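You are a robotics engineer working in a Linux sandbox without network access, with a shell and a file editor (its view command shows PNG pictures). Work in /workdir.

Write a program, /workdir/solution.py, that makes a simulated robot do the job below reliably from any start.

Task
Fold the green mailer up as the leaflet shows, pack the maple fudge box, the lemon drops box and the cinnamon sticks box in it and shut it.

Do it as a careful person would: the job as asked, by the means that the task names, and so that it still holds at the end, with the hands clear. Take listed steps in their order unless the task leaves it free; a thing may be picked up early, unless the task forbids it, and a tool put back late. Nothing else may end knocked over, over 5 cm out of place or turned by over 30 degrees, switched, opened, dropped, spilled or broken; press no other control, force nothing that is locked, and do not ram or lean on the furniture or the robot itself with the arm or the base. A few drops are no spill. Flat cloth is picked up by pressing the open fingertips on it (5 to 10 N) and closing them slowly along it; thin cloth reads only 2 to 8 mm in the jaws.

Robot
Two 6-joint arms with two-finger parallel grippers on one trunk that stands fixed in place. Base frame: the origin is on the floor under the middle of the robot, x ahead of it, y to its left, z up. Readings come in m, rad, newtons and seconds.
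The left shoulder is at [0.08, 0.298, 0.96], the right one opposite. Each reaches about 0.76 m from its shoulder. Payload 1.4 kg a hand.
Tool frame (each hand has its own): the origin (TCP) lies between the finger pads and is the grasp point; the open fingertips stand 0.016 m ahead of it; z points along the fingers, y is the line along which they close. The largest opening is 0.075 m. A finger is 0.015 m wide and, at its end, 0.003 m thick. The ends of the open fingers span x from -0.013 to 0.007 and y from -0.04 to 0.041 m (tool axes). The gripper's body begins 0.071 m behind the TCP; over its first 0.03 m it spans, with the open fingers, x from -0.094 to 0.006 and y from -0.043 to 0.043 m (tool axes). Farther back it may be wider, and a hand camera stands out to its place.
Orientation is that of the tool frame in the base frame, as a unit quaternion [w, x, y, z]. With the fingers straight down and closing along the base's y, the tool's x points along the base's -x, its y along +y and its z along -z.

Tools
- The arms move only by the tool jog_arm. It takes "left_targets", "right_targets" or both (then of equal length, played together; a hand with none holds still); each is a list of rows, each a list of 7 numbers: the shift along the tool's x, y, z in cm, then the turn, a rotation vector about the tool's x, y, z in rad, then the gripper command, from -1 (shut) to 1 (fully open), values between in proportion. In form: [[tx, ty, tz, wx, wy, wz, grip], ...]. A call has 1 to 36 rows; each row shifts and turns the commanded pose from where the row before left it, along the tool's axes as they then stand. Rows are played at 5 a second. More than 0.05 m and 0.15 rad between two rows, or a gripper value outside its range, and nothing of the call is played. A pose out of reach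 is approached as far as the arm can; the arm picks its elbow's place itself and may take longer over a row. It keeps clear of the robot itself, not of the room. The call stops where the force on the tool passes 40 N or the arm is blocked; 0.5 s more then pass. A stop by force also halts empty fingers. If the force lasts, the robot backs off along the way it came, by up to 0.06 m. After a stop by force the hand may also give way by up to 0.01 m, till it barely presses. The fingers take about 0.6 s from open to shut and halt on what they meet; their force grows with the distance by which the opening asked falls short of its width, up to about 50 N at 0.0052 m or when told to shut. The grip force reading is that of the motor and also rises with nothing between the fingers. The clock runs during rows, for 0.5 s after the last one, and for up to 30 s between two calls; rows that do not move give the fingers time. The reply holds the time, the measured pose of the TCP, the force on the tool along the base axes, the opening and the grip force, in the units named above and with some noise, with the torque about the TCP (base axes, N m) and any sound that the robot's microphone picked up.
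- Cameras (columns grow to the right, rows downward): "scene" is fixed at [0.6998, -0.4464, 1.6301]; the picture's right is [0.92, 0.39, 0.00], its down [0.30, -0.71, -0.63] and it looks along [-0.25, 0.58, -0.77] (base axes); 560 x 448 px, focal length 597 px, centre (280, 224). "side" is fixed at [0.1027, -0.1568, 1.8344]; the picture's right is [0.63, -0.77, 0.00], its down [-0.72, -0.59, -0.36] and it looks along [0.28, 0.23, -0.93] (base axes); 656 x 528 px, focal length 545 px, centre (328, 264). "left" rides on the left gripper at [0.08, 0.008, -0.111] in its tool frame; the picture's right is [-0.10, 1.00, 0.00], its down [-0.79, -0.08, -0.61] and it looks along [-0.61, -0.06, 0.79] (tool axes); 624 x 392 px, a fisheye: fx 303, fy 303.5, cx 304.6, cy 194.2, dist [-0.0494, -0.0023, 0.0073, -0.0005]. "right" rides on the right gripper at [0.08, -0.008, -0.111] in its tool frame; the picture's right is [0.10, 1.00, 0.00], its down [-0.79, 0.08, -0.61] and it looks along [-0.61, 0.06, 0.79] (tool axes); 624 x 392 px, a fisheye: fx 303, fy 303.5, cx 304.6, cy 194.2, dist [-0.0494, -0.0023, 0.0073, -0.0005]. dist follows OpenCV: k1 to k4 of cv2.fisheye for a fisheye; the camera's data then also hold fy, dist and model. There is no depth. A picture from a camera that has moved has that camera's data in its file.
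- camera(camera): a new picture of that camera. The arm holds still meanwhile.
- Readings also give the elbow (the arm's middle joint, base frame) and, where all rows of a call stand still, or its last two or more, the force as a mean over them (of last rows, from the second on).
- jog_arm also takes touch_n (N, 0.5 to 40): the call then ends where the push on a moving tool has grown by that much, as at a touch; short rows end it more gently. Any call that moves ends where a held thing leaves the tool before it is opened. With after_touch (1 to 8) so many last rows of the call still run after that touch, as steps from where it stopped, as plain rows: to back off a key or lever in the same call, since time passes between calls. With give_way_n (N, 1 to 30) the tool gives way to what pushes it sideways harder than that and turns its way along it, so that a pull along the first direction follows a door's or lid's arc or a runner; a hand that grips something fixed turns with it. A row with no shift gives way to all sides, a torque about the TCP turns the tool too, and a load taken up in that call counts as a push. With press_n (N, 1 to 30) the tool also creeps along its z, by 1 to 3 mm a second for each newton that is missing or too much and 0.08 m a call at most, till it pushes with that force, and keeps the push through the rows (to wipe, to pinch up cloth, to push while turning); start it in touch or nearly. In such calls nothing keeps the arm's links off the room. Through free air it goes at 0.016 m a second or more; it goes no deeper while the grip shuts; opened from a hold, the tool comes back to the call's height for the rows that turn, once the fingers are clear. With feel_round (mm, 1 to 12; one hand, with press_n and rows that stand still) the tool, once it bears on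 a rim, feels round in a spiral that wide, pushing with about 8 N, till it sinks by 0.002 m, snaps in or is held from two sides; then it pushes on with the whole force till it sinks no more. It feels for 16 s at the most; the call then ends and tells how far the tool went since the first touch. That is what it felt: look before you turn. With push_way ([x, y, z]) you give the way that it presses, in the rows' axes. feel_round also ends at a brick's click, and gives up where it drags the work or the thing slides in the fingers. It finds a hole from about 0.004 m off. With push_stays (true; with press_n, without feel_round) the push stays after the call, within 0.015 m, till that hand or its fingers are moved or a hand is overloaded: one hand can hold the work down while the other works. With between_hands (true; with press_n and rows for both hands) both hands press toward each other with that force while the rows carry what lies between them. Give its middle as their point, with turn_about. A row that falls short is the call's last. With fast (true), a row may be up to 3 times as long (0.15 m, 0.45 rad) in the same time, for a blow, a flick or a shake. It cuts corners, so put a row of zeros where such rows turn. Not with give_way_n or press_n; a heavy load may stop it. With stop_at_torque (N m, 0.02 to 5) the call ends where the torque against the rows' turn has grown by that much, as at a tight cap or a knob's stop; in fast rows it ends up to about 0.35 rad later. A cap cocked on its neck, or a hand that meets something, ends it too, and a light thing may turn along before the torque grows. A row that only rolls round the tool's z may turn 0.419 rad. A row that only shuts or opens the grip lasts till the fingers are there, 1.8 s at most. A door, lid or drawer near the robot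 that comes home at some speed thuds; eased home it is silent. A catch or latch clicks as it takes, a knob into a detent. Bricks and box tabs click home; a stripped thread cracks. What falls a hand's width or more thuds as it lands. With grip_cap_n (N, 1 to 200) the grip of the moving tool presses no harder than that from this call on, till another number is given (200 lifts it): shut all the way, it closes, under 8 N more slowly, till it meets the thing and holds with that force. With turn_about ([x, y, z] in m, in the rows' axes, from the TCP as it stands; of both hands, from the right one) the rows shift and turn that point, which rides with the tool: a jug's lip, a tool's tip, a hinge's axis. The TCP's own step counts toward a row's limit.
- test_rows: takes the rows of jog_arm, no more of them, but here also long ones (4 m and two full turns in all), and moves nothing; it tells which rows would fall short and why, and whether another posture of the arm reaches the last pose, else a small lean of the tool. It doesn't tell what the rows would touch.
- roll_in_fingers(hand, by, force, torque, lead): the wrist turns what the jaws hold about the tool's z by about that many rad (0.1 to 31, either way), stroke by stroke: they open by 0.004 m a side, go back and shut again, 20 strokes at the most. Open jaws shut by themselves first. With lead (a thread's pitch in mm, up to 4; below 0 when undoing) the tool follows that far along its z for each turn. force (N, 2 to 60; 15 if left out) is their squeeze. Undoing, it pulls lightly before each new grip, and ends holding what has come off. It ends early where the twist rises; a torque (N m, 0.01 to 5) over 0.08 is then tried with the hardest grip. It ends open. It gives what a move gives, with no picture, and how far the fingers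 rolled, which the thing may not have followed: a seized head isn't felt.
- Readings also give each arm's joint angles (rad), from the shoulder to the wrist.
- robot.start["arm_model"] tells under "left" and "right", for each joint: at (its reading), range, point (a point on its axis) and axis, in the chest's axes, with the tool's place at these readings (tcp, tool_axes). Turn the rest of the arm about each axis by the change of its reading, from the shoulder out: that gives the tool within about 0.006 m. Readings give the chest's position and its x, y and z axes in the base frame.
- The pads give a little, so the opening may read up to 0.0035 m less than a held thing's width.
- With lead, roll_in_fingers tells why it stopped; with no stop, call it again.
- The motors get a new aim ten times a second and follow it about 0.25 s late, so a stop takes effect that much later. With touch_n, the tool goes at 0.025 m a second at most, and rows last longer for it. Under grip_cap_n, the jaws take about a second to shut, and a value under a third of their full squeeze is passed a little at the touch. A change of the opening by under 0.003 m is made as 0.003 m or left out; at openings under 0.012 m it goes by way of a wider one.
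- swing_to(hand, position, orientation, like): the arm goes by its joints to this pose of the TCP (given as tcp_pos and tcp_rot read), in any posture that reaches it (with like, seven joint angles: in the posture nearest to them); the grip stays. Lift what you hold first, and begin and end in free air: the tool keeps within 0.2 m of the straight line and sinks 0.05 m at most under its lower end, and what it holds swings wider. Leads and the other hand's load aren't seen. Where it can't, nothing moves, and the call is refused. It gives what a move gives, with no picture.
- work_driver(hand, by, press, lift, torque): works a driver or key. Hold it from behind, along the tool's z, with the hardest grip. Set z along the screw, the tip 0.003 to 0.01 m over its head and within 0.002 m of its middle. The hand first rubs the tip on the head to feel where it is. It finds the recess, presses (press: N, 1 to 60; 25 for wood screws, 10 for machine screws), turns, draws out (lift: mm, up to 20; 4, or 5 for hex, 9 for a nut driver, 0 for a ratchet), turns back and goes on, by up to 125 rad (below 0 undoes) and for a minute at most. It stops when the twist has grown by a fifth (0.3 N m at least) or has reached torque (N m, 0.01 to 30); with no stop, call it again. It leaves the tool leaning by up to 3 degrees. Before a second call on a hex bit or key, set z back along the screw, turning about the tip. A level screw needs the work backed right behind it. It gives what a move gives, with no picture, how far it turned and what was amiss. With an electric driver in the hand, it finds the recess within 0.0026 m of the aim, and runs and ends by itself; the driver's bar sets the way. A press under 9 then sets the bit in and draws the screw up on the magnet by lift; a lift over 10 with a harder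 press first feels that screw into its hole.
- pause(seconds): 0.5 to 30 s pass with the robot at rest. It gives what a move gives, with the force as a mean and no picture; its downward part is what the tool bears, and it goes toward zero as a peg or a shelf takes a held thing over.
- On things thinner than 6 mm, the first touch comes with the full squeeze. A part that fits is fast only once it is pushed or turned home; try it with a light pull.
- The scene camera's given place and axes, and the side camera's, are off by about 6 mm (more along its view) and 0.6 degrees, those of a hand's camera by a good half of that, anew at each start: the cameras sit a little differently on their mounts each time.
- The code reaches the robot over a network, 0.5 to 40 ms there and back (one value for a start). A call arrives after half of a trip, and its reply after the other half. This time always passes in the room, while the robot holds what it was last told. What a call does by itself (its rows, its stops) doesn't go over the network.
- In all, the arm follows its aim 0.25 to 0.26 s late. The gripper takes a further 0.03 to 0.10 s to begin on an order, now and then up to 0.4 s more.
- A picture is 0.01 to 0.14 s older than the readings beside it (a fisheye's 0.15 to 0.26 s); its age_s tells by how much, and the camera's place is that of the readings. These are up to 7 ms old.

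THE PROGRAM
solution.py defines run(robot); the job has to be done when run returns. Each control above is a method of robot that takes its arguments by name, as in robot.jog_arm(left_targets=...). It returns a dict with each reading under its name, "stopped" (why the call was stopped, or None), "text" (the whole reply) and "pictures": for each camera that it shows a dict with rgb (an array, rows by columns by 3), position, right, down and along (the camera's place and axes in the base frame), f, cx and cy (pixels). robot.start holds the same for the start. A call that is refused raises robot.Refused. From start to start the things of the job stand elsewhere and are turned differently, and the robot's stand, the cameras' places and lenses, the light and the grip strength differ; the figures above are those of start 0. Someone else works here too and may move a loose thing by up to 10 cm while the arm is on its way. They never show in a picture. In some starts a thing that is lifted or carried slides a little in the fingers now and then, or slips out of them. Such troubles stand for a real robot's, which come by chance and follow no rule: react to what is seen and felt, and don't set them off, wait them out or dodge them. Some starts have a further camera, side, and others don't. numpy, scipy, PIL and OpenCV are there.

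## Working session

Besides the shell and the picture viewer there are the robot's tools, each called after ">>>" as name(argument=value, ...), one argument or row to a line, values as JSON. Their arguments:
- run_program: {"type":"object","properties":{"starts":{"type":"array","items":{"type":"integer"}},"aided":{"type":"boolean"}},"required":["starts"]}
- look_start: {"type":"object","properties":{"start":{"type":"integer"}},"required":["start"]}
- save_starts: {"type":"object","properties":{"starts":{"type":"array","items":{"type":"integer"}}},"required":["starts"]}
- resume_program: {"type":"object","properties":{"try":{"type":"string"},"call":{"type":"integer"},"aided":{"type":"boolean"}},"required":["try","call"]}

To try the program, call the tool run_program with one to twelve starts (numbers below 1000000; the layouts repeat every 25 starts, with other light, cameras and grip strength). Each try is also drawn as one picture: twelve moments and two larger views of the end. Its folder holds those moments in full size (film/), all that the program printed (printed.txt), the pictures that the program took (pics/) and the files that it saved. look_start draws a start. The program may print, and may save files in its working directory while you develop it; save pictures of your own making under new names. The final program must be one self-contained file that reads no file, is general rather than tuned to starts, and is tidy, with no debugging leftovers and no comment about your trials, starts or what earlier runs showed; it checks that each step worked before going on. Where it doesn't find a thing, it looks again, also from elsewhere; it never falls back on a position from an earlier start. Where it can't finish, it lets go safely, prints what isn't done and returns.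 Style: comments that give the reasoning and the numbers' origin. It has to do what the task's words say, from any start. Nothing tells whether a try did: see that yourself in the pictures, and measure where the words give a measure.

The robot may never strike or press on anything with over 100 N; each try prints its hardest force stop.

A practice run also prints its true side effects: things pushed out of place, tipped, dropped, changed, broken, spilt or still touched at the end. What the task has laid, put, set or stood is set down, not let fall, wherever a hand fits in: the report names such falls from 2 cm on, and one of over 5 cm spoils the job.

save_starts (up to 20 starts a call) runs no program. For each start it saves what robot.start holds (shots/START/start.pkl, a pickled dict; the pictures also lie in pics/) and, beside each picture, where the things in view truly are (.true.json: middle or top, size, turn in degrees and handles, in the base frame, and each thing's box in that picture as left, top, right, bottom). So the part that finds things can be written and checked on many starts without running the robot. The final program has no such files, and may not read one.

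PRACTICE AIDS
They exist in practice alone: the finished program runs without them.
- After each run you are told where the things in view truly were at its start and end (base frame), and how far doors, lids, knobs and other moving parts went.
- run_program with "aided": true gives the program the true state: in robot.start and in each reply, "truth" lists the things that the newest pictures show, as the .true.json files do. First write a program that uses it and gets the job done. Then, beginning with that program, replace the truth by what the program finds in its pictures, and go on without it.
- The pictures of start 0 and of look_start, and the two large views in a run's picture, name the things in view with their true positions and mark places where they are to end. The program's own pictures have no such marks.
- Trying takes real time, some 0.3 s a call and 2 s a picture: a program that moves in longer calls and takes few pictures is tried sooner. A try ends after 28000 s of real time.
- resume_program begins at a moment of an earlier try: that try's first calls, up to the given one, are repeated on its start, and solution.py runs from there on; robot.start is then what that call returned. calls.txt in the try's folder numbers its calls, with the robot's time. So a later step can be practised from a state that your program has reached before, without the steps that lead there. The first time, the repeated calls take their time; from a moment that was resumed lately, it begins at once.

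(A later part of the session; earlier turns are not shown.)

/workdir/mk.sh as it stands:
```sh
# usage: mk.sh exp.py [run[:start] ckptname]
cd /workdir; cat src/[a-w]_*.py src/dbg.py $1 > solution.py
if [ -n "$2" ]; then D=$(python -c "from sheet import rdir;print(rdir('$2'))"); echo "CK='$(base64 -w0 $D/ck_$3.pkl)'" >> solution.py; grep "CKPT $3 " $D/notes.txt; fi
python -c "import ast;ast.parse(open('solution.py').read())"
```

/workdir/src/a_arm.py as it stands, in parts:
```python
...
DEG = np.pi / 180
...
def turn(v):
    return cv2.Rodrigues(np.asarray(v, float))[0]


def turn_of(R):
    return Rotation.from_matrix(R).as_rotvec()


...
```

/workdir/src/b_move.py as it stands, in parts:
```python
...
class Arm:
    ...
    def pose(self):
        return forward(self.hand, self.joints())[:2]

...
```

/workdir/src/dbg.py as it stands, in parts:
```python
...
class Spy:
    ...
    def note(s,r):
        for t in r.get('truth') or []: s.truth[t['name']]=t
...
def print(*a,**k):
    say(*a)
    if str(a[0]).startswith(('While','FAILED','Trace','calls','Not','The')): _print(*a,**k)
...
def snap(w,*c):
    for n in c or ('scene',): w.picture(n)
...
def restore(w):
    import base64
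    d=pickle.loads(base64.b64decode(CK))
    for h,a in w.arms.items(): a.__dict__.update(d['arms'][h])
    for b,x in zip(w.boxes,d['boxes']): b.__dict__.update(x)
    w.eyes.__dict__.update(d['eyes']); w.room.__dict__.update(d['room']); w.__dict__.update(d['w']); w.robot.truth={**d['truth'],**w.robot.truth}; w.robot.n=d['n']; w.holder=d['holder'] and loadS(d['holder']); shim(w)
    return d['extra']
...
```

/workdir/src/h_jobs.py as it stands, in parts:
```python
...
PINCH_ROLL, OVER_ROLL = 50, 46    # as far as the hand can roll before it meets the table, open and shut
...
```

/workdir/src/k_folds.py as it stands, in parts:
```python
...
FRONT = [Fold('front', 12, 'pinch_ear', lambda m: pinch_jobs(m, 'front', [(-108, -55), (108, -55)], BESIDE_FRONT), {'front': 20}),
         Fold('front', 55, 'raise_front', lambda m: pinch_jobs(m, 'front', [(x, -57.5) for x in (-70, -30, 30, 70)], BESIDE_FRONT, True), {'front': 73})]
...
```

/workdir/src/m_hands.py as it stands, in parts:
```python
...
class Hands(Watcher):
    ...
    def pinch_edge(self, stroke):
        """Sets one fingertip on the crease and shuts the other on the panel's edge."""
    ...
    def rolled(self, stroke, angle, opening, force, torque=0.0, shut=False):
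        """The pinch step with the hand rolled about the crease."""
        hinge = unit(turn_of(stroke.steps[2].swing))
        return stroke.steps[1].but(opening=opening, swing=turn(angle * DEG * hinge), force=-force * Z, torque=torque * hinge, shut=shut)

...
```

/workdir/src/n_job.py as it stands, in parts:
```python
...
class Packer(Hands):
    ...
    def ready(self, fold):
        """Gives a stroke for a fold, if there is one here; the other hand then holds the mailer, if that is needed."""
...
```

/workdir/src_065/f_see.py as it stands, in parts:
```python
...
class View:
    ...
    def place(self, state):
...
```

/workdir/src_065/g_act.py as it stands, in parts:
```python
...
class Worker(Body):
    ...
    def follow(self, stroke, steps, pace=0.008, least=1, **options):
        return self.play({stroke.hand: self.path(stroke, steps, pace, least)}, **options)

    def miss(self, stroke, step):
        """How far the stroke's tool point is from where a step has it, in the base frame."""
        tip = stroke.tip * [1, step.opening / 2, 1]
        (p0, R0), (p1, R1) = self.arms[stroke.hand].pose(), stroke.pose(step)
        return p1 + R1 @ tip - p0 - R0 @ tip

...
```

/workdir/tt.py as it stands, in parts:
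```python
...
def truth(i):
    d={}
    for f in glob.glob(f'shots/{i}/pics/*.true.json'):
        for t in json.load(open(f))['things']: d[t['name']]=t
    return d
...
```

```bash
cd /workdir && cat src/h_jobs.py src/d_mailer.py
```

```text
# ------------------------------------------------------- the folding strokes
# A crease keeps two thirds of what it was bent beyond 16 degrees, once it has been held
# there for a few seconds. So a wall that is to stand upright is folded nearly flat.
def kept(peak):
    return 0.665 * (peak - 16)


SHUT_TIP = TIP * Z
PINCH_ROLL, OVER_ROLL = 50, 46    # as far as the hand can roll before it meets the table, open and shut
PINCH_PRESS = 18    # N; the fingertip on the crease must not slide while the other one pulls with 9 N


def from_upright(options):
    return np.arccos(np.clip(-options[:, 2, 2], -1, 1)) / DEG


def finger_tips(options, way):
    """Tool points on the tip of that finger which lies in a given direction."""
    return np.sign(options[:, :, 1] @ way)[:, None] * Y + TIP * Z


def lowest_corner(options):
    return 0.005 * np.clip(-20 * options[:, 2, :1], -1, 1) * X


def pinch_jobs(m, name, spots, touch, over=False):
    """One fingertip stands on a crease, the other takes the panel's edge; the hand then rolls about the crease."""
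    way, hinge = PANELS[name].way, PANELS[name].axis
    options = turn(-hinge * 2.3 * DEG) @ family(way, (-8, 0, 8), [0])    # the outer tip is lower by the card's thickness
    tips = finger_tips(options, -way) + lowest_corner(options)
    jobs = []
    for x, y in spots:
        anchor = m.at(x, y, 3)
        steps = [Step(anchor, 0.068, m.bent({name: a}), touch, swing=turn(hinge * a * DEG), force=-force * Z)
                 for a, force in ((0, PINCH_PRESS), (PINCH_ROLL / 2, 11), (PINCH_ROLL, 10))]
        if over:    # the panel ends between the shut jaws, and is folded on from there
            steps += [Step(anchor - 0.002 * way, CARD, m.bent({name: 90 + OVER_ROLL}), touch, swing=turn(hinge * OVER_ROLL * DEG), force=-8 * Z),
                      Step(anchor - 0.006 * way, 0.04, m.bent({name: 80}), touch, back=0.085)]
        else:
            steps += [Step(anchor + 0.03 * Z - 0.02 * way, FULL_OPEN, m.bent({name: kept(PINCH_ROLL)}), swing=steps[-1].swing)]
        jobs.append(Job([Step(anchor + 0.025 * Z, FULL_OPEN, m), *steps], options, tips, 0.0003 * np.abs(options[:, :, 2] @ hinge) / DEG))
    return jobs


LEVEL_TIPS = np.concatenate([family(turn(a * DEG * Z) @ X, range(-40, 41, 10), [0]) for a in range(0, 180, 15)])


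def press_jobs(m, spots):
    """Both fingertips press a flat part of the card on the table."""
    flat = [name for name in PANELS if m.face(name)[2] > 0.99 and m.on(name, *1000 * PANELS[name].middle)[2] < TABLE + 0.008]
    return [Job([Step(m.at(x, y, 50), 0.07, m), Step(m.at(x, y, 3), 0.07, m, (*flat, 'table'), force=-18 * Z)],
                LEVEL_TIPS, SHUT_TIP + lowest_corner(LEVEL_TIPS), 0.00005 * from_upright(LEVEL_TIPS)) for x, y in spots]


def hold_jobs(m, s):
    """The far end of a side strip is out of the other hand's way."""
    return press_jobs(m.bent({'inner L': 0, 'inner R': 0, 'top L': 0, 'top R': 0}), [(s * 200, 0), (s * 190, 15)])


def pushing(m, name, x, y, opening=0.0, touch=(), **more):
    """The fingertip on a panel's outer face, but never in the table."""
    point = np.maximum(m.on(name, x, y, -1.5), [-9, -9, TABLE + 0.006])
    return Step(point, opening, m, (name, 'table', *touch), (PANELS[name], *m.frames[name]), **more)


def gripping(m, name, x, y, opening=CARD, **more):
    """The jaws on both faces of a panel; the options are given as on the flat blank."""
    return Step(m.on(name, x, y), opening, m, (name,), swing=m.frames[name][0], shut=opening == CARD, **more)


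def back_jobs(m, peak):
    """The lid covers the back wall from behind, so a wing serves as the handle that swings both over."""
    jobs, now = [], m.angle('back')
    for (side, s), (first, last) in itertools.product(SIDES.items(), ((20, -12), (35, -20))):
        wing = 'wing ' + side

        def at(a, bend, opening=CARD, **more):
            return gripping(m.bent({'back': a, 'lid': np.interp(a, [now, 60], [m.angle('lid'), -20]), wing: bend}), wing, s * 130, 193, opening, **more)
        start, end = at(now, first, 0.07).but(mailer=m), gripping(m.bent({'back': kept(peak)}), wing, s * 130, 193, 0.07)
        arc = [at(a, np.interp(a, [50, 120], [first, last])) for a in np.linspace(now, peak, 9)]
        steps = [start.but(back=0.05, touch=()), start, *arc, at((peak + kept(peak)) / 2, last / 2), end.but(opening=CARD, shut=True), end, end.but(back=0.05)]
        options = np.array([tool_axes(turn(s * a * DEG * Z) @ (-s * X), way * Z) for a in range(-10, 51, 10) for way in (1, -1)])
        jobs.append(Job(steps, options, 0 * Z, 0.0001 * (first - 20)))
    return jobs


def lid_jobs(m, peak, slope=92):
    """From above, the grip on a wing can bear down hard enough to fold the back wall nearly flat."""
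    jobs, now, rest = [], m.angle('back'), kept(peak)
    for side, s in SIDES.items():
        wing = 'wing ' + side

        def at(a, opening=CARD, force=0):
            return gripping(m.bent({'back': a, 'lid': slope - a, wing: 0}), wing, s * 104, 210, opening, force=-force * unit([s * 0.15, 0, 1]))
        start = at(now, 0.07).but(point=m.on(wing, s * 104, 210), mailer=m)
        arc = [at(a, force=np.interp(a, [95, peak], [0, 12])) for a in np.linspace(now, peak, 8)]
        after = m.bent({'back': rest, 'lid': -kept(peak - slope)})
        end = at(rest, 0.07).but(point=at(rest).point + 0.012 * Y, mailer=after)
        steps = [start.but(back=0.04, touch=()), start, start.but(opening=CARD, shut=True), *arc, at((peak + rest) / 2, force=6), at(rest), end,
                 end.but(point=end.point + s * 0.03 * X, back=0.03, touch=())]
        options = np.array([tool_axes(turn(s * a * DEG * Z) @ (-s * X), way * Z) for a in range(55, 81, 5) for way in (1, -1)])
        jobs.append(Job(steps, options, 0 * Z, 0.01 * np.abs(options[:, 0, 2])))
    return jobs


def hand_axes(along, camera, s=1):
    """An orientation given for the mailer's right side by the way of the fingers and of the camera; s = -1 mirrors it."""
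    along, camera = np.array([along, camera]) * [s, 1, 1]
    return tool_axes(along, np.cross(along, camera))


LEANS = np.array([turn(np.array(v) * 9 * DEG) for v in itertools.product((0, -1, 1), repeat=3)])


def push_job(m, name, peak, keys, spare=16, openings=0.0, touch=()):
    """A fingertip pushes a panel over from its outer face and lets it come back.

    Keys give, for some angles of the panel, the spot on it and the hand's orientation."""
    now, rest = m.angle(name), kept(peak)
    angles, xs, ys, axes = zip(*keys)
    orientation = Slerp(angles, Rotation.from_matrix(axes))

    def at(a):
        x, y, opening = (np.interp(a, angles, np.broadcast_to(values, len(keys))) for values in (xs, ys, openings))
        return pushing(m.bent({name: a}), name, x, y, opening, touch, swing=orientation(np.clip(a, angles[0], angles[-1])).as_matrix())
    start, end = at(now - spare).but(mailer=m, touch=touch), at(rest - spare).but(mailer=m.bent({name: rest}), touch=touch)
    arc = [at(a) for a in np.linspace(now, peak, 2 + int((peak - now) / 20))]
    steps = [start.but(back=0.045), start, *arc, at((peak + rest) / 2), at(rest), end, end.but(back=0.045)]
    tip = SHUT_TIP - np.sign(axes[0][:, 1] @ m.face(name)) * Y
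    lowest = np.min([finger_points(*step.pose(LEANS, tip), step.opening)[..., 2].min(-1) for step in arc], 0)
    scraping = 2 * np.maximum(TABLE + 0.009 - lowest, 0)    # a finger that slides on the table jams
    return Job(steps, LEANS, tip, 0.008 * Rotation.from_matrix(LEANS).magnitude() + scraping, tip_first=arc[-1:])


def front_jobs(m, peak):
    return [push_job(m, 'front', peak, [(a, s * 68, -112, hand_axes([-0.12, 0.1, -0.98], X, s)) for a in (0, 180)]) for s in SIDES.values()]


def ear_jobs(m, name, peak):
    """At first an ear is pushed low down: a higher push tips its wall in, and the ear then jams on the flat strip."""
    s, touch = SIDES[name[-1]], ('floor', 'table', 'outer ' + name[-1])
    m = m.bent({name: min(m.angle(name), -10)})    # a second push comes the same way as the first
    if name.startswith('front'):
        keys = [(-50, 85, [-0.3, 0, -0.95]), (-10, 67, [-0.45, 0.3, -0.84]), (60, 67, [-0.55, 0.3, -0.78]), (110, 88, [-0.62, 0.1, -0.78]),
                (150, 88, [-0.65, -0.13, -0.75])]
        return [push_job(m, name, peak, [(a, s * 129, -y, hand_axes(along, s * X, s)) for a, y, along in keys], 20, 0.0, touch)]
    # the wing hangs over a back ear: one finger of the open hand reaches in under it
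    keys = [(-50, 85, [-0.54, -0.11, -0.83], [-0.72, -0.42, 0.53]), (-10, 67, [-0.38, -0.15, -0.91], [-0.88, -0.22, 0.4]),
            (60, 67, [-0.38, -0.1, -0.92], [-0.88, -0.22, 0.4]), (110, 88, [-0.32, 0.3, -0.9], [-0.8, -0.58, 0.1]),
            (150, 88, [-0.26, 0.59, -0.77], [-0.65, -0.69, -0.31])]
    return [push_job(m, name, peak, [(a, s * 129, y, hand_axes(along, camera, s)) for a, y, along, camera in keys], 20, (0.05, 0.05, 0.05, 0.038, 0.026), touch)]


def nudge_jobs(m, wall):
    """Brings a wall back against the stop that its ears make, from wherever friction has left it."""
    if wall == 'front':
        name, spot, axes = wall, (-60, -112), hand_axes([0.05, 0.1, -1], X)
        states = [{wall: a} for a in (m.angle(wall) - 14, 88, 99)]
    else:
        name, spot, axes = 'wing L', (-130, 185), hand_axes([0.3, 0.1, -0.95], [0.6, -0.8, 0.1])
        states = [{wall: a, 'lid': m.angle('lid') + b} for a, b in ((m.angle(wall) - 8, -5), (88, 4), (91, 22))]
    start, *arc = (pushing(m.bent(state), name, *spot, swing=axes) for state in states)
    start = start.but(mailer=m, touch=())
    return [Job([start.but(back=0.04), start, *arc, start, start.but(back=0.04)], LEANS, SHUT_TIP, 0.008 * Rotation.from_matrix(LEANS).magnitude())]


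# A strip's way up and over: the outer wall's angle, that of top and inner wall together, the spot on
# the inner wall that the one finger pushes (mm), the opening and the hand's lean. The top's crease only
# gives before the inner wall's if the push comes close to both. A fingertip does not slide that way
# under load, so the strip is raised once, let back to where it stays, and taken anew lower down.
STRIP_WAY = ((12, 40, 220, 0, 42), (28, 44, 215, 0, 38), (58, 44, 213, 0, 34), (88, 42, 212, 0, 30),
             (66, 32, 212, 0, 34), (44, 22, 210, 0, 42), (44, 22, 188, 0, 42), (62, 34, 188, 0.03, 32), (80, 38, 188, 0.06, 16),
             (91, 48, 188, FULL_OPEN, 5), (91, 75, 192, FULL_OPEN, 0), (91, 100, 201, FULL_OPEN, 0), (90, 125, 210, FULL_OPEN, 0),
             (89, 140, 215, 0.06, 0), (89, 158, 212, 0.048, 0), (90, 176, 208, 0.036, 0), (90, 180, 205, WALL, 0))


def strip_jobs(m, side):
    """One finger raises a side strip and tips its inner wall over; the other then comes down outside the outer wall."""
    s, (outer, top, inner) = SIDES[side], (f'{part} {side}' for part in ('outer', 'top', 'inner'))
    ears = {f'{wall} ear {side}': 90 for wall in ('front', 'back')}
    now, touch, jobs = m.angle(inner) + m.angle(top), (outer, top, inner, *ears), []
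    options, low = family(X, range(-30, 31, 10), [0]), np.clip(70 * np.sin(now * DEG) - 2, 5, 7)
    for y, tilt in itertools.product((-15, 0, 15), (0, 12)):
        arc = [pushing(m.bent({**ears, outer: a, top: b / 2, inner: b / 2}), inner, s * r, y, opening, touch, swing=turn(s * Y * max(lean, tilt) * DEG))
               for a, b, r, opening, lean in STRIP_WAY]
        if now < 60:    # the fingertip goes in under the inner wall's edge, clear of the table, on which it would jam
            way = [Step(m.at(s * x, y, z), 0, m.bent({inner: b, top: 0}), ('table', inner), None, arc[0].swing)
                   for x, z, b in ((256, low, now), (234, low, max(now, 25)), (224, 17, 40), (214, 32, 55))] + arc
            first = [way[0].but(point=way[0].point + 0.04 * Z, mailer=m, touch=()), way[0].but(point=m.at(s * 256, y, -2), force=-3 * Z)]
        else:    # a strip that has come undone is still curled: the outer finger raises it by its outer wall
            way = []
            for a, opening, lean in [(a, FULL_OPEN, 45) for a in np.linspace(max(m.angle(outer) - 15, 8), 91, 5)] + [(91, 0.062, 20), (91, 0.052, tilt)]:
                bent, swing = m.bent({**ears, outer: a, inner: m.angle(inner) + 20 * (lean < 20)}), turn(s * Y * lean * DEG)
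                way.append(Step(bent.on(outer, s * 152, y, -1.5) - s * opening * swing @ X, opening, bent, ('table', *touch), None, swing))
            way += arc[-4:]
            first = [way[0].but(back=0.06, mailer=m, touch=()), way[0]]
        steps = [*first, *way, Step(arc[-1].point + [-s * 0.01, 0, 0.065], 0.03, arc[-1].mailer)]
        jobs.append(Job(steps, options, finger_tips(options, -s * X), 0.00005 * from_upright(options) + 0.002 * (tilt > 0)))
    return jobs


def wall_jobs(m, side):
    """The jaws take a finished side wall from above: the mailer's best handle."""
    strip = [f'{part} {side}' for part in ('outer', 'top', 'inner', 'front ear', 'back ear')]
    options = family(X, range(-40, 41, 10), [0])
    jobs = []
    for y in (0, -25, -40):
        down = Step(m.at(SIDES[side] * 90, y, 50), WALL, m, strip, force=-6 * Z, shut=True)
        around = down.but(opening=0.035, force=0 * Z, shut=False)
        jobs.append(Job([around.but(point=down.point + 0.06 * Z, touch=()), around, down], options, 0 * Z, 0.00005 * from_upright(options)))
    return jobs


# -------------------------------------------------------------- the mailer
# The blank's cut, measured on hand-camera pictures (mm; x to its right, y to its lid).
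# Each panel: its parent, a point of its crease, the way it points, and its outline.
TABLE, CARD, WALL = 0.75, 0.003, 0.0097
SIDES = {'L': -1, 'R': 1}


def cut_blank():
    def both(half):
        return half + [(-x, y) for x, y in half[::-1]]
    ear = [(90, 59), (140, 59), (143, 62), (143, 109.5), (118, 123.7), (90, 125)]
    wing = [(82, 128.5), (99.3, 134.1), (113.5, 142.8), (129.3, 157.7), (144.4, 177), (144.4, 209.6), (82, 231.8)]
    cut = {'floor': (None, (0, 0), (0, 1), both([(93.3, -56.6), (93.3, 56.6)])),
           'front': ('floor', (0, -56.6), (0, -1), both([(90, -127.5), (90, -56.6)])),
           'back': ('floor', (0, 56.6), (0, 1), both([(90, 56.6), (90, 127.4)])),
           'lid': ('back', (0, 127.4), (0, 1), both([(82, 127.4), (82, 237)])),
           'tuck': ('lid', (0, 237), (0, 1), both([(77.7, 237), (77.7, 279), (74.5, 291), (65.7, 299.9), (53.7, 303.1)]))}
    for side, s in SIDES.items():
        for name, parent, at, outline in (
                ('front ear', 'front', 90, [(x, -y) for x, y in ear]), ('back ear', 'back', 90, ear),
                ('wing', 'lid', 82, wing),
                ('outer', 'floor', 93.3, [(93.3, -58.2), (164.3, -58.2), (164.3, 58.2), (93.3, 58.2)]),
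                ('top', 'outer ' + side, 164.3, [(164.3, -54), (171, -54), (171, 54), (164.3, 54)]),
                ('inner', 'top ' + side, 171, [(171, -54), (240.7, -51), (240.7, 51), (171, 54)])):
            cut[f'{name} {side}'] = (parent, (s * at, 0), (s, 0), [(s * x, y) for x, y in outline])
    return cut


class Panel:
    def __init__(self, parent, crease, way, outline):
        self.parent, self.crease, self.way = parent, np.r_[crease, 0] / 1000, np.r_[way, 0.0]
        self.axis = np.cross(self.way, Z)
        self.corners = np.c_[outline, np.zeros(len(outline))] / 1000
        self.edges = np.roll(self.corners, -1, 0) - self.corners
        self.middle = self.corners.mean(0)
        normals = unit(np.cross(self.edges, Z))
        self.normals = normals * np.sign(dot(normals, self.corners - self.middle))[:, None]
        self.limits = dot(self.normals, self.corners)
        self.rim = np.vstack([a + e * np.arange(0, 1, 1 / np.ceil(np.linalg.norm(e) / 0.008))[:, None]
                              for a, e in zip(self.corners, self.edges)])

    def outside(self, flat):
        return (self.normals @ flat.reshape(-1, 3).T - self.limits[:, None]).max(0).reshape(flat.shape[:-1])


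PANELS = {name: Panel(*v) for name, v in cut_blank().items()}
CREASES = list(PANELS)[1:]
INDEX = {name: 6 + k for k, name in enumerate(CREASES)}
SUBTREE = {name: [name] for name in PANELS}    # each panel with all that hangs on it
for _name in CREASES[::-1]:
    SUBTREE[PANELS[_name].parent] += SUBTREE[_name]
TRAY = np.array([0.096, 0.06, 0.075])    # half length, half width and height with the walls up


class Mailer:
    """Its state: the floor's shift and turn (x, y, z, tilt, tilt, yaw) and each crease's angle."""

    def __init__(self, state):
        self.state = np.array(state, float)
        self.yaw, self.place = self.state[5], self.state[[0, 1, 5]]
        self.axes = turn(self.yaw * Z)
        self.origin = np.r_[self.state[:2], TABLE]
        self.frames = {'floor': (turn([*self.state[3:5], 0]) @ self.axes, self.origin + (self.state[2] + CARD / 2) * Z)}
        for name in CREASES:
            panel = PANELS[name]
            R, t = self.frames[panel.parent]
            folded = R @ turn(panel.axis * self.state[INDEX[name]])
            self.frames[name] = folded, t + (R - folded) @ panel.crease

    def angle(self, name):
        return self.state[INDEX[name]] / DEG

    def bent(self, angles):
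        state = self.state.copy()
        for name, angle in angles.items():
            state[INDEX[name]] = angle * DEG
        return Mailer(state)

    def placed(self, place=(0, 0, 0)):
        """The same shape, level on the table at another x, y and yaw; at zero, in its own frame."""
        return Mailer([*place[:2], 0, 0, 0, place[2], *self.state[6:]])

    def at(self, x, y, z):
        """A point given in mm from the floor's middle, z from the table."""
        return self.origin + self.axes @ [x, y, z] / 1000

    def on(self, name, x, y, z=0):
        """A point of a panel, given in mm as on the flat blank, z from the card's middle."""
        R, t = self.frames[name]
        return t + R @ [x, y, z] / 1000

    def way(self, name):
        return self.frames[name][0] @ PANELS[name].way

    def face(self, name):
        """The normal of the panel's inner face, which is up on the flat blank."""
        return self.frames[name][0][:, 2]

    def hinge(self, name):
        return self.frames[name][0] @ PANELS[name].axis

    def gap(self, points, names):
        columns = points.reshape(-1, 3).T
        gap = np.full(columns.shape[1], 1.0)
        for name in names:
            (R, t), panel = self.frames[name], PANELS[name]
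            ways = np.vstack([panel.normals, Z]) @ R.T
            d = ways @ columns - (ways @ t + np.r_[panel.limits, 0])[:, None]
            a, b = d[:-1].max(0), np.abs(d[-1]) - CARD / 2
            gap = np.minimum(gap, np.sqrt(np.maximum(a, 0) ** 2 + np.maximum(b, 0) ** 2) + np.minimum(np.maximum(a, b), 0))
        return gap.reshape(points.shape[:-1])

    def rims(self, names=PANELS):
        return np.vstack([PANELS[name].rim @ self.frames[name][0].T + self.frames[name][1] for name in names])
```

```bash
cd /workdir && cat > x_p.py <<'E'
def main(w):
    restore(w)
    fold=FRONT[0]; S=w.ready(fold); arm=w.arms[S.hand]
    print('The',S.hand,S.steps[1].point,S.R.round(2).tolist(),arm.q_read.round(2))
    w.pinch_edge(S); w.note('shut',S,w.rolled(S,0,arm.width,0))
    S.shift=-w.miss(S,w.rolled(S,0,arm.width,0)); snap(w,S.hand)
    W=arm.width
    for a in np.r_[np.arange(2, 16, 2), np.linspace(16, PINCH_ROLL, 10)]:
        st=w.rolled(S,a,W,np.interp(a,[8,28],[18,10]),0.1,True)
        w.follow(S,[st],grip_cap_n=9 if a<9 else 18)
        w.note(f'r{a:.0f} g{w.reply[S.hand+"_grip_force"]} ear {w.robot.truth["green mailer right front ear"]["now"]} f {w.robot.truth["green mailer front wall"]["now"]} rot {(turn(S.place[2]*Z).T@turn_of(arm.pose()[1]@S.pose(st)[1].T)/DEG).round(1)}',S,st)
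        if a in (8,16) or a>20: snap(w,S.hand)
        if arm.width<.045: break
E
sh mk.sh x_p.py 66:28 F0; cat sheet.py; for s in 29 32 33 34 36 38 40 42 43 50; do echo == $s; grep -m1 -A14 "front pinch_ear" runs/066_start$s/notes.txt | grep -v "look\|touch" | head -8; done
```

```text
CKPT F0 call 37 clock 73.6 wall 98
import pickle,sys,numpy as np,cv2,glob
def rdir(n):
    a,*b=str(n).split(':'); return glob.glob(f'/workdir/runs/{int(a):03d}_start{b[0] if b else "*"}')[0]
def load(n): return pickle.load(open(rdir(n)+'/log.pkl','rb'))
def sheet(ims,cols,out,w=624,h=392):
    ims=[cv2.resize(i,(w,h),interpolation=cv2.INTER_AREA) if i.shape[:2]!=(h,w) else i for i in ims]
    ims+=[np.zeros_like(ims[0])]*(-len(ims)%cols)
    cv2.imwrite(out,np.vstack([np.hstack(ims[r:r+cols]) for r in range(0,len(ims),cols)])[...,::-1])
if __name__=='__main__':
    L=[l for l in load(sys.argv[1]) if l['pic'] is not None]; print([(k,l['kw']['camera']) for k,l in enumerate(L)])
    idx=list(map(int,sys.argv[2:])) or range(len(L))
    sheet([cv2.putText(L[i]['pic']['rgb'].copy(),f"{i}:{L[i]['n']}",(4,20),0,0.6,(255,255,0),2) for i in idx],3 if len(idx)>4 else 2,'v/s.png')
== 29
--- front pinch_ear right -2
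felt -0.8
right hand  row 2 (row 2: the arm would meet the robot's body; short by 0.01 m and 0.035 rad)
right hand  row 6 (row 6: the arm would meet the robot's body; short by 0.005 m and 0.017 rad)
  84 shut: off [2 0 1] w 67.6 F [1 -1 4]  moved [4 2 0]
right hand  row 2 (row 2: the arm would meet the robot's body; short by 0.009 m and 0.035 rad)
  86 rolled: off [3 -1 1] rot [7 0 1] w 65.7 F [1 -1 6] front=2 moved [4 2 0]
  87 rolled: off [5 6 -3] w 32.1 F [-2 -1 12] front=0 moved [5 2 -1]
== 32
--- front pinch_ear left 10
felt -1.3
  65 shut: off [-1 0 -1] w 69.8 F [1 1 21]  moved [8 4 0]
  66 rolled: off [1 1 -1] w 69.6 F [-2 -3 20] front=8 feR=5 moved [8 4 0]
  67 rolled: off [1 -1 0] w 63.6 F [-3 -4 16] front=16 feR=8 moved [7 5 0]
  68 rolled: off [0 0 -1] w 63.6 F [-3 -4 11] front=49 moved [7 5 0]
  69 rolled: off [0 0 -1] w 63.6 F [-3 -4 11]  moved [7 5 0]
   75 see0 379/388 ['front 23'] [-9 2 0]  | front=24 feR=0
== 33
--- front pinch_ear left 10
felt -0.0
  50 shut: off [5 -2 -1] w 69.0 F [-3 0 18] 
  51 rolled: off [4 -1 -1] w 68.6 F [-2 -3 18] front=7 feL=4
  52 rolled: off [4 -3 -1] w 63.6 F [-3 -3 15] Ft [-2 -3 1] front=14 feL=8
  53 rolled: off [2 -2 -2] w 63.2 F [-4 -6 11] Ft [-2 -3 1] front=48
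  54 rolled: off [2 -2 -2] w 63.2 F [-3 -4 11] Ft [-2 -3 1] feL=6
   60 see0 478/484 ['front 23'] [-2 -2 -1]  | front=23 feL=-0
== 34
--- front pinch_ear left -2
felt -0.0
left hand   row 1 (row 1: the arm would meet the robot's body; short by 0.011 m and 0.052 rad)
left hand   row 3 (row 3: the arm would meet the robot's body; short by 0.005 m and 0.017 rad)
  84 shut: off [2 -6 1] w 63.7 F [1 0 2]  moved [9 2 -1]
left hand   row 2 (row 2: the arm would meet the robot's body; short by 0.018 m and 0.07 rad)
  86 rolled: off [1 -6 1] rot [7 -1 0] w 63.4 F [-1 -1 3]  moved [9 2 -1]
  87 rolled: off [0 -5 1] w 63.0 F [0 -4 16] front=15 moved [9 2 -1]
== 36
--- front pinch_ear right -2
felt -0.6
right hand  row 1 (row 1: the arm would meet the robot's body; short by 0.003 m and 0.017 rad)
right hand  row 5 (row 5: the arm would meet the robot's body; short by 0.004 m and 0.017 rad)
  100 shut: off [-1 -4 1] w 65.1 F [0 1 3]  moved [-4 -6 0]
right hand  row 2 (row 2: the arm would meet the robot's body; short by 0.009 m and 0.052 rad)
  102 rolled: off [-1 -5 1] rot [6 0 0] w 59.7 F [1 0 4] front=2 moved [0 -2 -2]
  103 rolled: off [2 3 -2] w 35.9 F [-1 -2 14] front=0 moved [0 0 -2]
== 38
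--- front pinch_ear left 12
felt -0.0
  70 shut: off [0 -2 0] w 68.6 F [-1 -1 22]  moved [-2 4 0]
  71 rolled: off [1 -2 1] w 68.4 F [3 -2 16] front=7 feR=3 moved [-2 4 0]
  72 rolled: off [1 3 -1] w 43.3 F [5 0 9] front=0 feR=1 moved [-2 2 0]
While folding the front: the edge has slipped out of the pinch.
   77 see0 405/448 ['front 0'] [0 -6 0]  | 
--- front pinch_ear left 12
== 40
--- front pinch_ear left 12
felt -0.4
  51 shut: off [0 -7 -3] w 65.3 F [-1 2 20] Ft [7 -2 0]  moved [6 -7 -1]
  52 rolled: off [1 -6 -2] w 65.0 F [4 -3 16] Ft [7 -1 0] front=8 feR=2 moved [6 -7 -1]
  53 rolled: off [1 -7 -2] w 63.5 F [5 -4 12] Ft [7 -1 0] front=15 moved [6 -7 -1]
  54 rolled: off [1 -5 -4] w 63.5 F [-3 -3 11] Ft [6 2 -1] front=49 moved [7 -7 -1]
  55 rolled: off [1 -5 -4] w 63.5 F [-3 -3 10] Ft [6 2 -1]  moved [7 -7 -1]
   61 see0 312/338 ['front 23'] [-6 4 1]  | front=24 feR=0
== 42
--- front pinch_ear left 7
felt -0.1
  65 shut: off [2 -8 0] w 64.8 F [-1 1 22]  moved [13 2 -1]
  66 rolled: off [1 -7 0] w 64.8 F [-1 -3 19] front=6 feR=4 moved [13 2 -1]
  67 rolled: off [1 -6 0] w 63.1 F [-1 -4 17] front=14 moved [13 2 -1]
  68 rolled: off [1 -4 2] w 62.9 F [-2 -4 12] front=48 moved [13 2 -1]
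  69 rolled: off [1 -5 2] w 62.9 F [-2 -4 12]  moved [13 2 -1]
   75 see0 397/404 ['front 22'] [-10 10 1]  | front=23 feR=1
== 43
--- front pinch_ear left 12
felt -0.1
  68 shut: off [2 -4 0] w 70.1 F [-4 1 21]  moved [6 -2 -1]
  69 rolled: off [5 -3 0] w 70.1 F [-1 -2 17] front=6 feR=3 moved [6 -2 -1]
  70 rolled: off [6 -2 -1] w 53.9 F [-4 -1 8] front=0 feR=1 moved [6 -2 -1]
  71 rolled: off [6 5 -16] rot [3 -2 -1] w 14.9 F [-5 -4 5]  moved [6 -6 -1]
While folding the front: the edge has slipped out of the pinch.
   76 see0 334/336 ['front -0'] [-4 4 1]  | 
== 50
--- front pinch_ear left 12
felt 0.2
  49 shut: off [0 -1 -1] w 71.2 F [-2 -3 22]  moved [8 7 0]
  50 rolled: off [3 0 -1] w 71.1 F [-1 -1 20] front=8 feR=3 moved [8 7 0]
  51 rolled: off [3 0 -2] w 59.3 F [-1 -1 15] front=0 feR=0 moved [8 7 0]
  52 rolled: off [2 8 -19] w 12.7 F [-5 -3 6]  moved [9 4 -1]
While folding the front: the edge has slipped out of the pinch.
   57 see0 370/413 ['front -0'] [-12 -2 0]  | 
```

>>> resume_program(
  try="066_start28",
  call=37,
  aided=true,
)

```text
start 28: the program ran to its end; ended at 109 s after 40 calls; force stops 0; side effects: none; picture: runs/067_start28/film.png
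truly, at the start (base frame, m): green mailer middle [0.318, 0.235, 0.751], turned -44.0 degrees; maple fudge box middle [0.511, -0.098, 0.774], turned -45.0 degrees; green mailer inside top [0.321, 0.238, 0.753], turned -44.0 degrees; lemon drops box middle [0.573, -0.035, 0.774], turned -45.0 degrees; cinnamon sticks box middle [0.635, 0.027, 0.774], turned -45.0 degrees; green mailer back wall middle [0.382, 0.301, 0.751], turned to -0.0 degrees (shut 90.0, open 0.0); green mailer front wall middle [0.254, 0.169, 0.751], turned to 0.0 degrees (shut 90.0, open 0.0); green mailer left outer wall middle [0.225, 0.325, 0.751], turned to -0.0 degrees (shut 90.0, open 0.0); green mailer left back ear middle [0.298, 0.38, 0.751], turned to 0.0 degrees (shut 90.0, open 0.0); green mailer right outer wall middle [0.411, 0.145, 0.751], turned to -0.0 degrees (shut 90.0, open 0.0); green mailer left front ear middle [0.172, 0.25, 0.751], turned to -0.0 degrees (shut 90.0, open 0.0); green mailer right back ear middle [0.464, 0.22, 0.751], turned to 0.0 degrees (shut 90.0, open 0.0); green mailer right front ear middle [0.338, 0.09, 0.751], turned to -0.0 degrees (shut 90.0, open 0.0); green mailer left wall top middle [0.197, 0.352, 0.751], turned to 0.0 degrees (shut 90.0, open 0.0); green mailer right wall top middle [0.439, 0.118, 0.751], turned to 0.0 degrees (shut 90.0, open 0.0); green mailer lid middle [0.445, 0.366, 0.751], turned to -0.0 degrees (shut 90.0, open 0.0)
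truly, at the end (base frame, m): green mailer middle [0.32, 0.235, 0.752], turned -45.0 degrees; maple fudge box middle [0.511, -0.098, 0.774], turned -45.0 degrees; green mailer inside top [0.323, 0.238, 0.753], turned -45.0 degrees; lemon drops box middle [0.573, -0.035, 0.774], turned -45.0 degrees; cinnamon sticks box middle [0.635, 0.027, 0.774], turned -45.0 degrees; green mailer right front ear middle [0.339, 0.091, 0.763], turned to 0.2 degrees (shut 90.0, open 0.0); green mailer right outer wall middle [0.412, 0.144, 0.752], turned to 0.0 degrees (shut 90.0, open 0.0); green mailer right wall top middle [0.439, 0.117, 0.752], turned to 0.2 degrees (shut 90.0, open 0.0); green mailer front wall middle [0.257, 0.172, 0.763], turned to 18.8 degrees (shut 90.0, open 0.0); green mailer right inner wall middle [0.466, 0.09, 0.752], turned to 0.0 degrees (shut 90.0, open 0.0); green mailer right back ear middle [0.466, 0.218, 0.752], turned to 0.2 degrees (shut 90.0, open 0.0); green mailer back wall middle [0.385, 0.301, 0.752], turned to -0.0 degrees (shut 90.0, open 0.0); green mailer left front ear middle [0.176, 0.254, 0.762], turned to -0.4 degrees (shut 90.0, open 0.0); green mailer right lid wing middle [0.526, 0.288, 0.752], turned to 0.2 degrees (shut 90.0, open 0.0); green mailer left outer wall middle [0.229, 0.327, 0.752], turned to 0.0 degrees (shut 90.0, open 0.0); green mailer lid middle [0.449, 0.365, 0.751], turned to 0.0 degrees (shut 90.0, open 0.0)
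truly, parts that move: green mailer back wall turns from 90 (shut) to 0 (open) degrees: -0 at the start, -0 to -0 on the way, -0 at the end; green mailer front wall turns from 90 (shut) to 0 (open) degrees: 0 at the start, 0 to 47.9 on the way, 18.8 at the end; green mailer left outer wall turns from 90 (shut) to 0 (open) degrees: -0 at the start, -0 to -0 on the way, 0 at the end; green mailer left back ear turns from 90 (shut) to 0 (open) degrees: 0 at the start, 0 to 0 on the way, 0 at the end; green mailer right outer wall turns from 90 (shut) to 0 (open) degrees: -0 at the start, -0 to 0.2 on the way, 0 at the end; green mailer left front ear turns from 90 (shut) to 0 (open) degrees: -0 at the start, -5.6 to -0 on the way, -0.4 at the end; green mailer right back ear turns from 90 (shut) to 0 (open) degrees: 0 at the start, 0 to 0.2 on the way, 0.2 at the end; green mailer right front ear turns from 90 (shut) to 0 (open) degrees: -0 at the start, -0 to 4.1 on the way, 0.2 at the end
The left [0.108 -0.055 0.753] [[-1.0, 0.0, 0.0], [0.0, 1.0, 0.04], [0.0, 0.04, -1.0]] [0.9 -0.25 1.64 1.29 0.01 0.02]
While taking the hands away: the left arm was stopped on its way.
calls 77 wall 67 cpu 1
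```

```bash
cd /workdir && cat runs/067_start28/notes.txt | cut -c1-170; python sheet.py 67
```

```text
The left [0.108 -0.055 0.753] [[-1.0, 0.0, 0.0], [0.0, 1.0, 0.04], [0.0, 0.04, -1.0]] [0.9 -0.25 1.64 1.29 0.01 0.02]
  45 touch: off [-1 2 0] w 75.1 F [-1 0 6]  moved [7 4 0]
felt 0.6
  48 shut: off [-2 0 -2] w 71.3 F [2 -3 23]  moved [7 4 0]
  50 r2 g10.7 ear 0.1 f 0.9 rot [1.2 -0.4 -0.1]: off [1 0 -2] w 71.3 F [1 -3 24]  moved [7 4 0]
  51 r4 g9.7 ear 0.2 f 3.5 rot [0.8 -0.5 -0.1]: off [1 0 -3] w 71.3 F [-2 -2 19] front=4 moved [7 4 0]
  52 r6 g9.7 ear 0.4 f 5.6 rot [0.8 -0.5 -0.2]: off [1 0 -2] w 71.1 F [-2 -2 20] front=6 moved [7 4 0]
  53 r8 g9.8 ear 1.9 f 7.9 rot [0.5 -0.4 -0.1]: off [1 0 -2] w 71.1 F [-3 -3 20] front=8 feR=2 moved [7 4 0]
  55 r10 g14.5 ear 2.0 f 10.0 rot [0.6 -0.2 -0.1]: off [1 1 -2] w 70.8 F [-2 -2 20] front=10 moved [7 4 0]
  56 r12 g13.4 ear 2.3 f 12.5 rot [0.4 -0.4 0]: off [1 1 -2] w 70.5 F [-4 -3 19] front=12 moved [7 4 0]
  57 r14 g10.4 ear 4.0 f 14.0 rot [0.5 -0.1 0.1]: off [1 0 -2] w 68.7 F [-3 -3 18] feR=4 moved [7 4 0]
  58 r16 g9.2 ear 4.0 f 15.7 rot [-0.2 -0.3 0.3]: off [1 -2 -2] w 64.4 F [-3 -4 16] front=16 moved [7 4 0]
  60 r20 g14.3 ear 4.1 f 19.5 rot [-0.1 -0.3 0.5]: off [1 -1 -2] w 64.1 F [-3 -2 15] front=20 moved [7 4 0]
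  61 r24 g13.7 ear 3.9 f 23.1 rot [0 -0.6 0.6]: off [0 -1 -3] w 63.8 F [-4 -3 13] front=23 moved [7 4 0]
  63 r27 g15.0 ear 3.6 f 27.0 rot [-0.2 -0.3 0.5]: off [0 -1 -3] w 63.8 F [-4 -4 12] front=27 moved [7 4 0]
  65 r31 g14.8 ear 3.3 f 30.8 rot [0 0 0.3]: off [0 -1 -2] w 63.8 F [-4 -3 11] front=31 moved [7 4 0]
  67 r35 g14.2 ear 3.1 f 34.2 rot [0.3 -0.1 0.2]: off [0 -1 -3] w 63.8 F [-4 -4 11] front=34 moved [7 4 0]
  69 r39 g14.5 ear 3.0 f 38.2 rot [0.1 -0.3 0.3]: off [0 -1 -3] w 63.8 F [-4 -4 12] front=38 moved [7 4 0]
  71 r42 g14.3 ear 2.7 f 42.0 rot [0 0 0.3]: off [0 -1 -3] w 63.8 F [-4 -4 11] front=42 feL=-4 moved [7 4 0]
  73 r46 g14.4 ear 2.5 f 45.1 rot [0.7 0.1 0.2]: off [0 0 -3] w 63.8 F [-4 -6 11] front=45 moved [7 4 0]
  75 r50 g14.4 ear 2.6 f 47.9 rot [0.8 0.3 0.3]: off [-1 0 -4] w 63.8 F [-4 -5 12] front=48 feL=-6 moved [7 4 0]
  lag left 501 [1.19 -1.26 0.25 0.15 0.74 0.67]
Stopped: stopped in row 1 (left hand): the held thing left the tool; the comman
While taking the hands away: the left arm was stopped on its way.
calls 77 wall 67 cpu 1
[(0, 'left'), (1, 'left'), (2, 'left'), (3, 'left'), (4, 'left'), (5, 'left'), (6, 'left'), (7, 'left'), (8, 'left'), (9, 'left'), (10, 'left'), (11, 'left'), (12, 'left')]
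```

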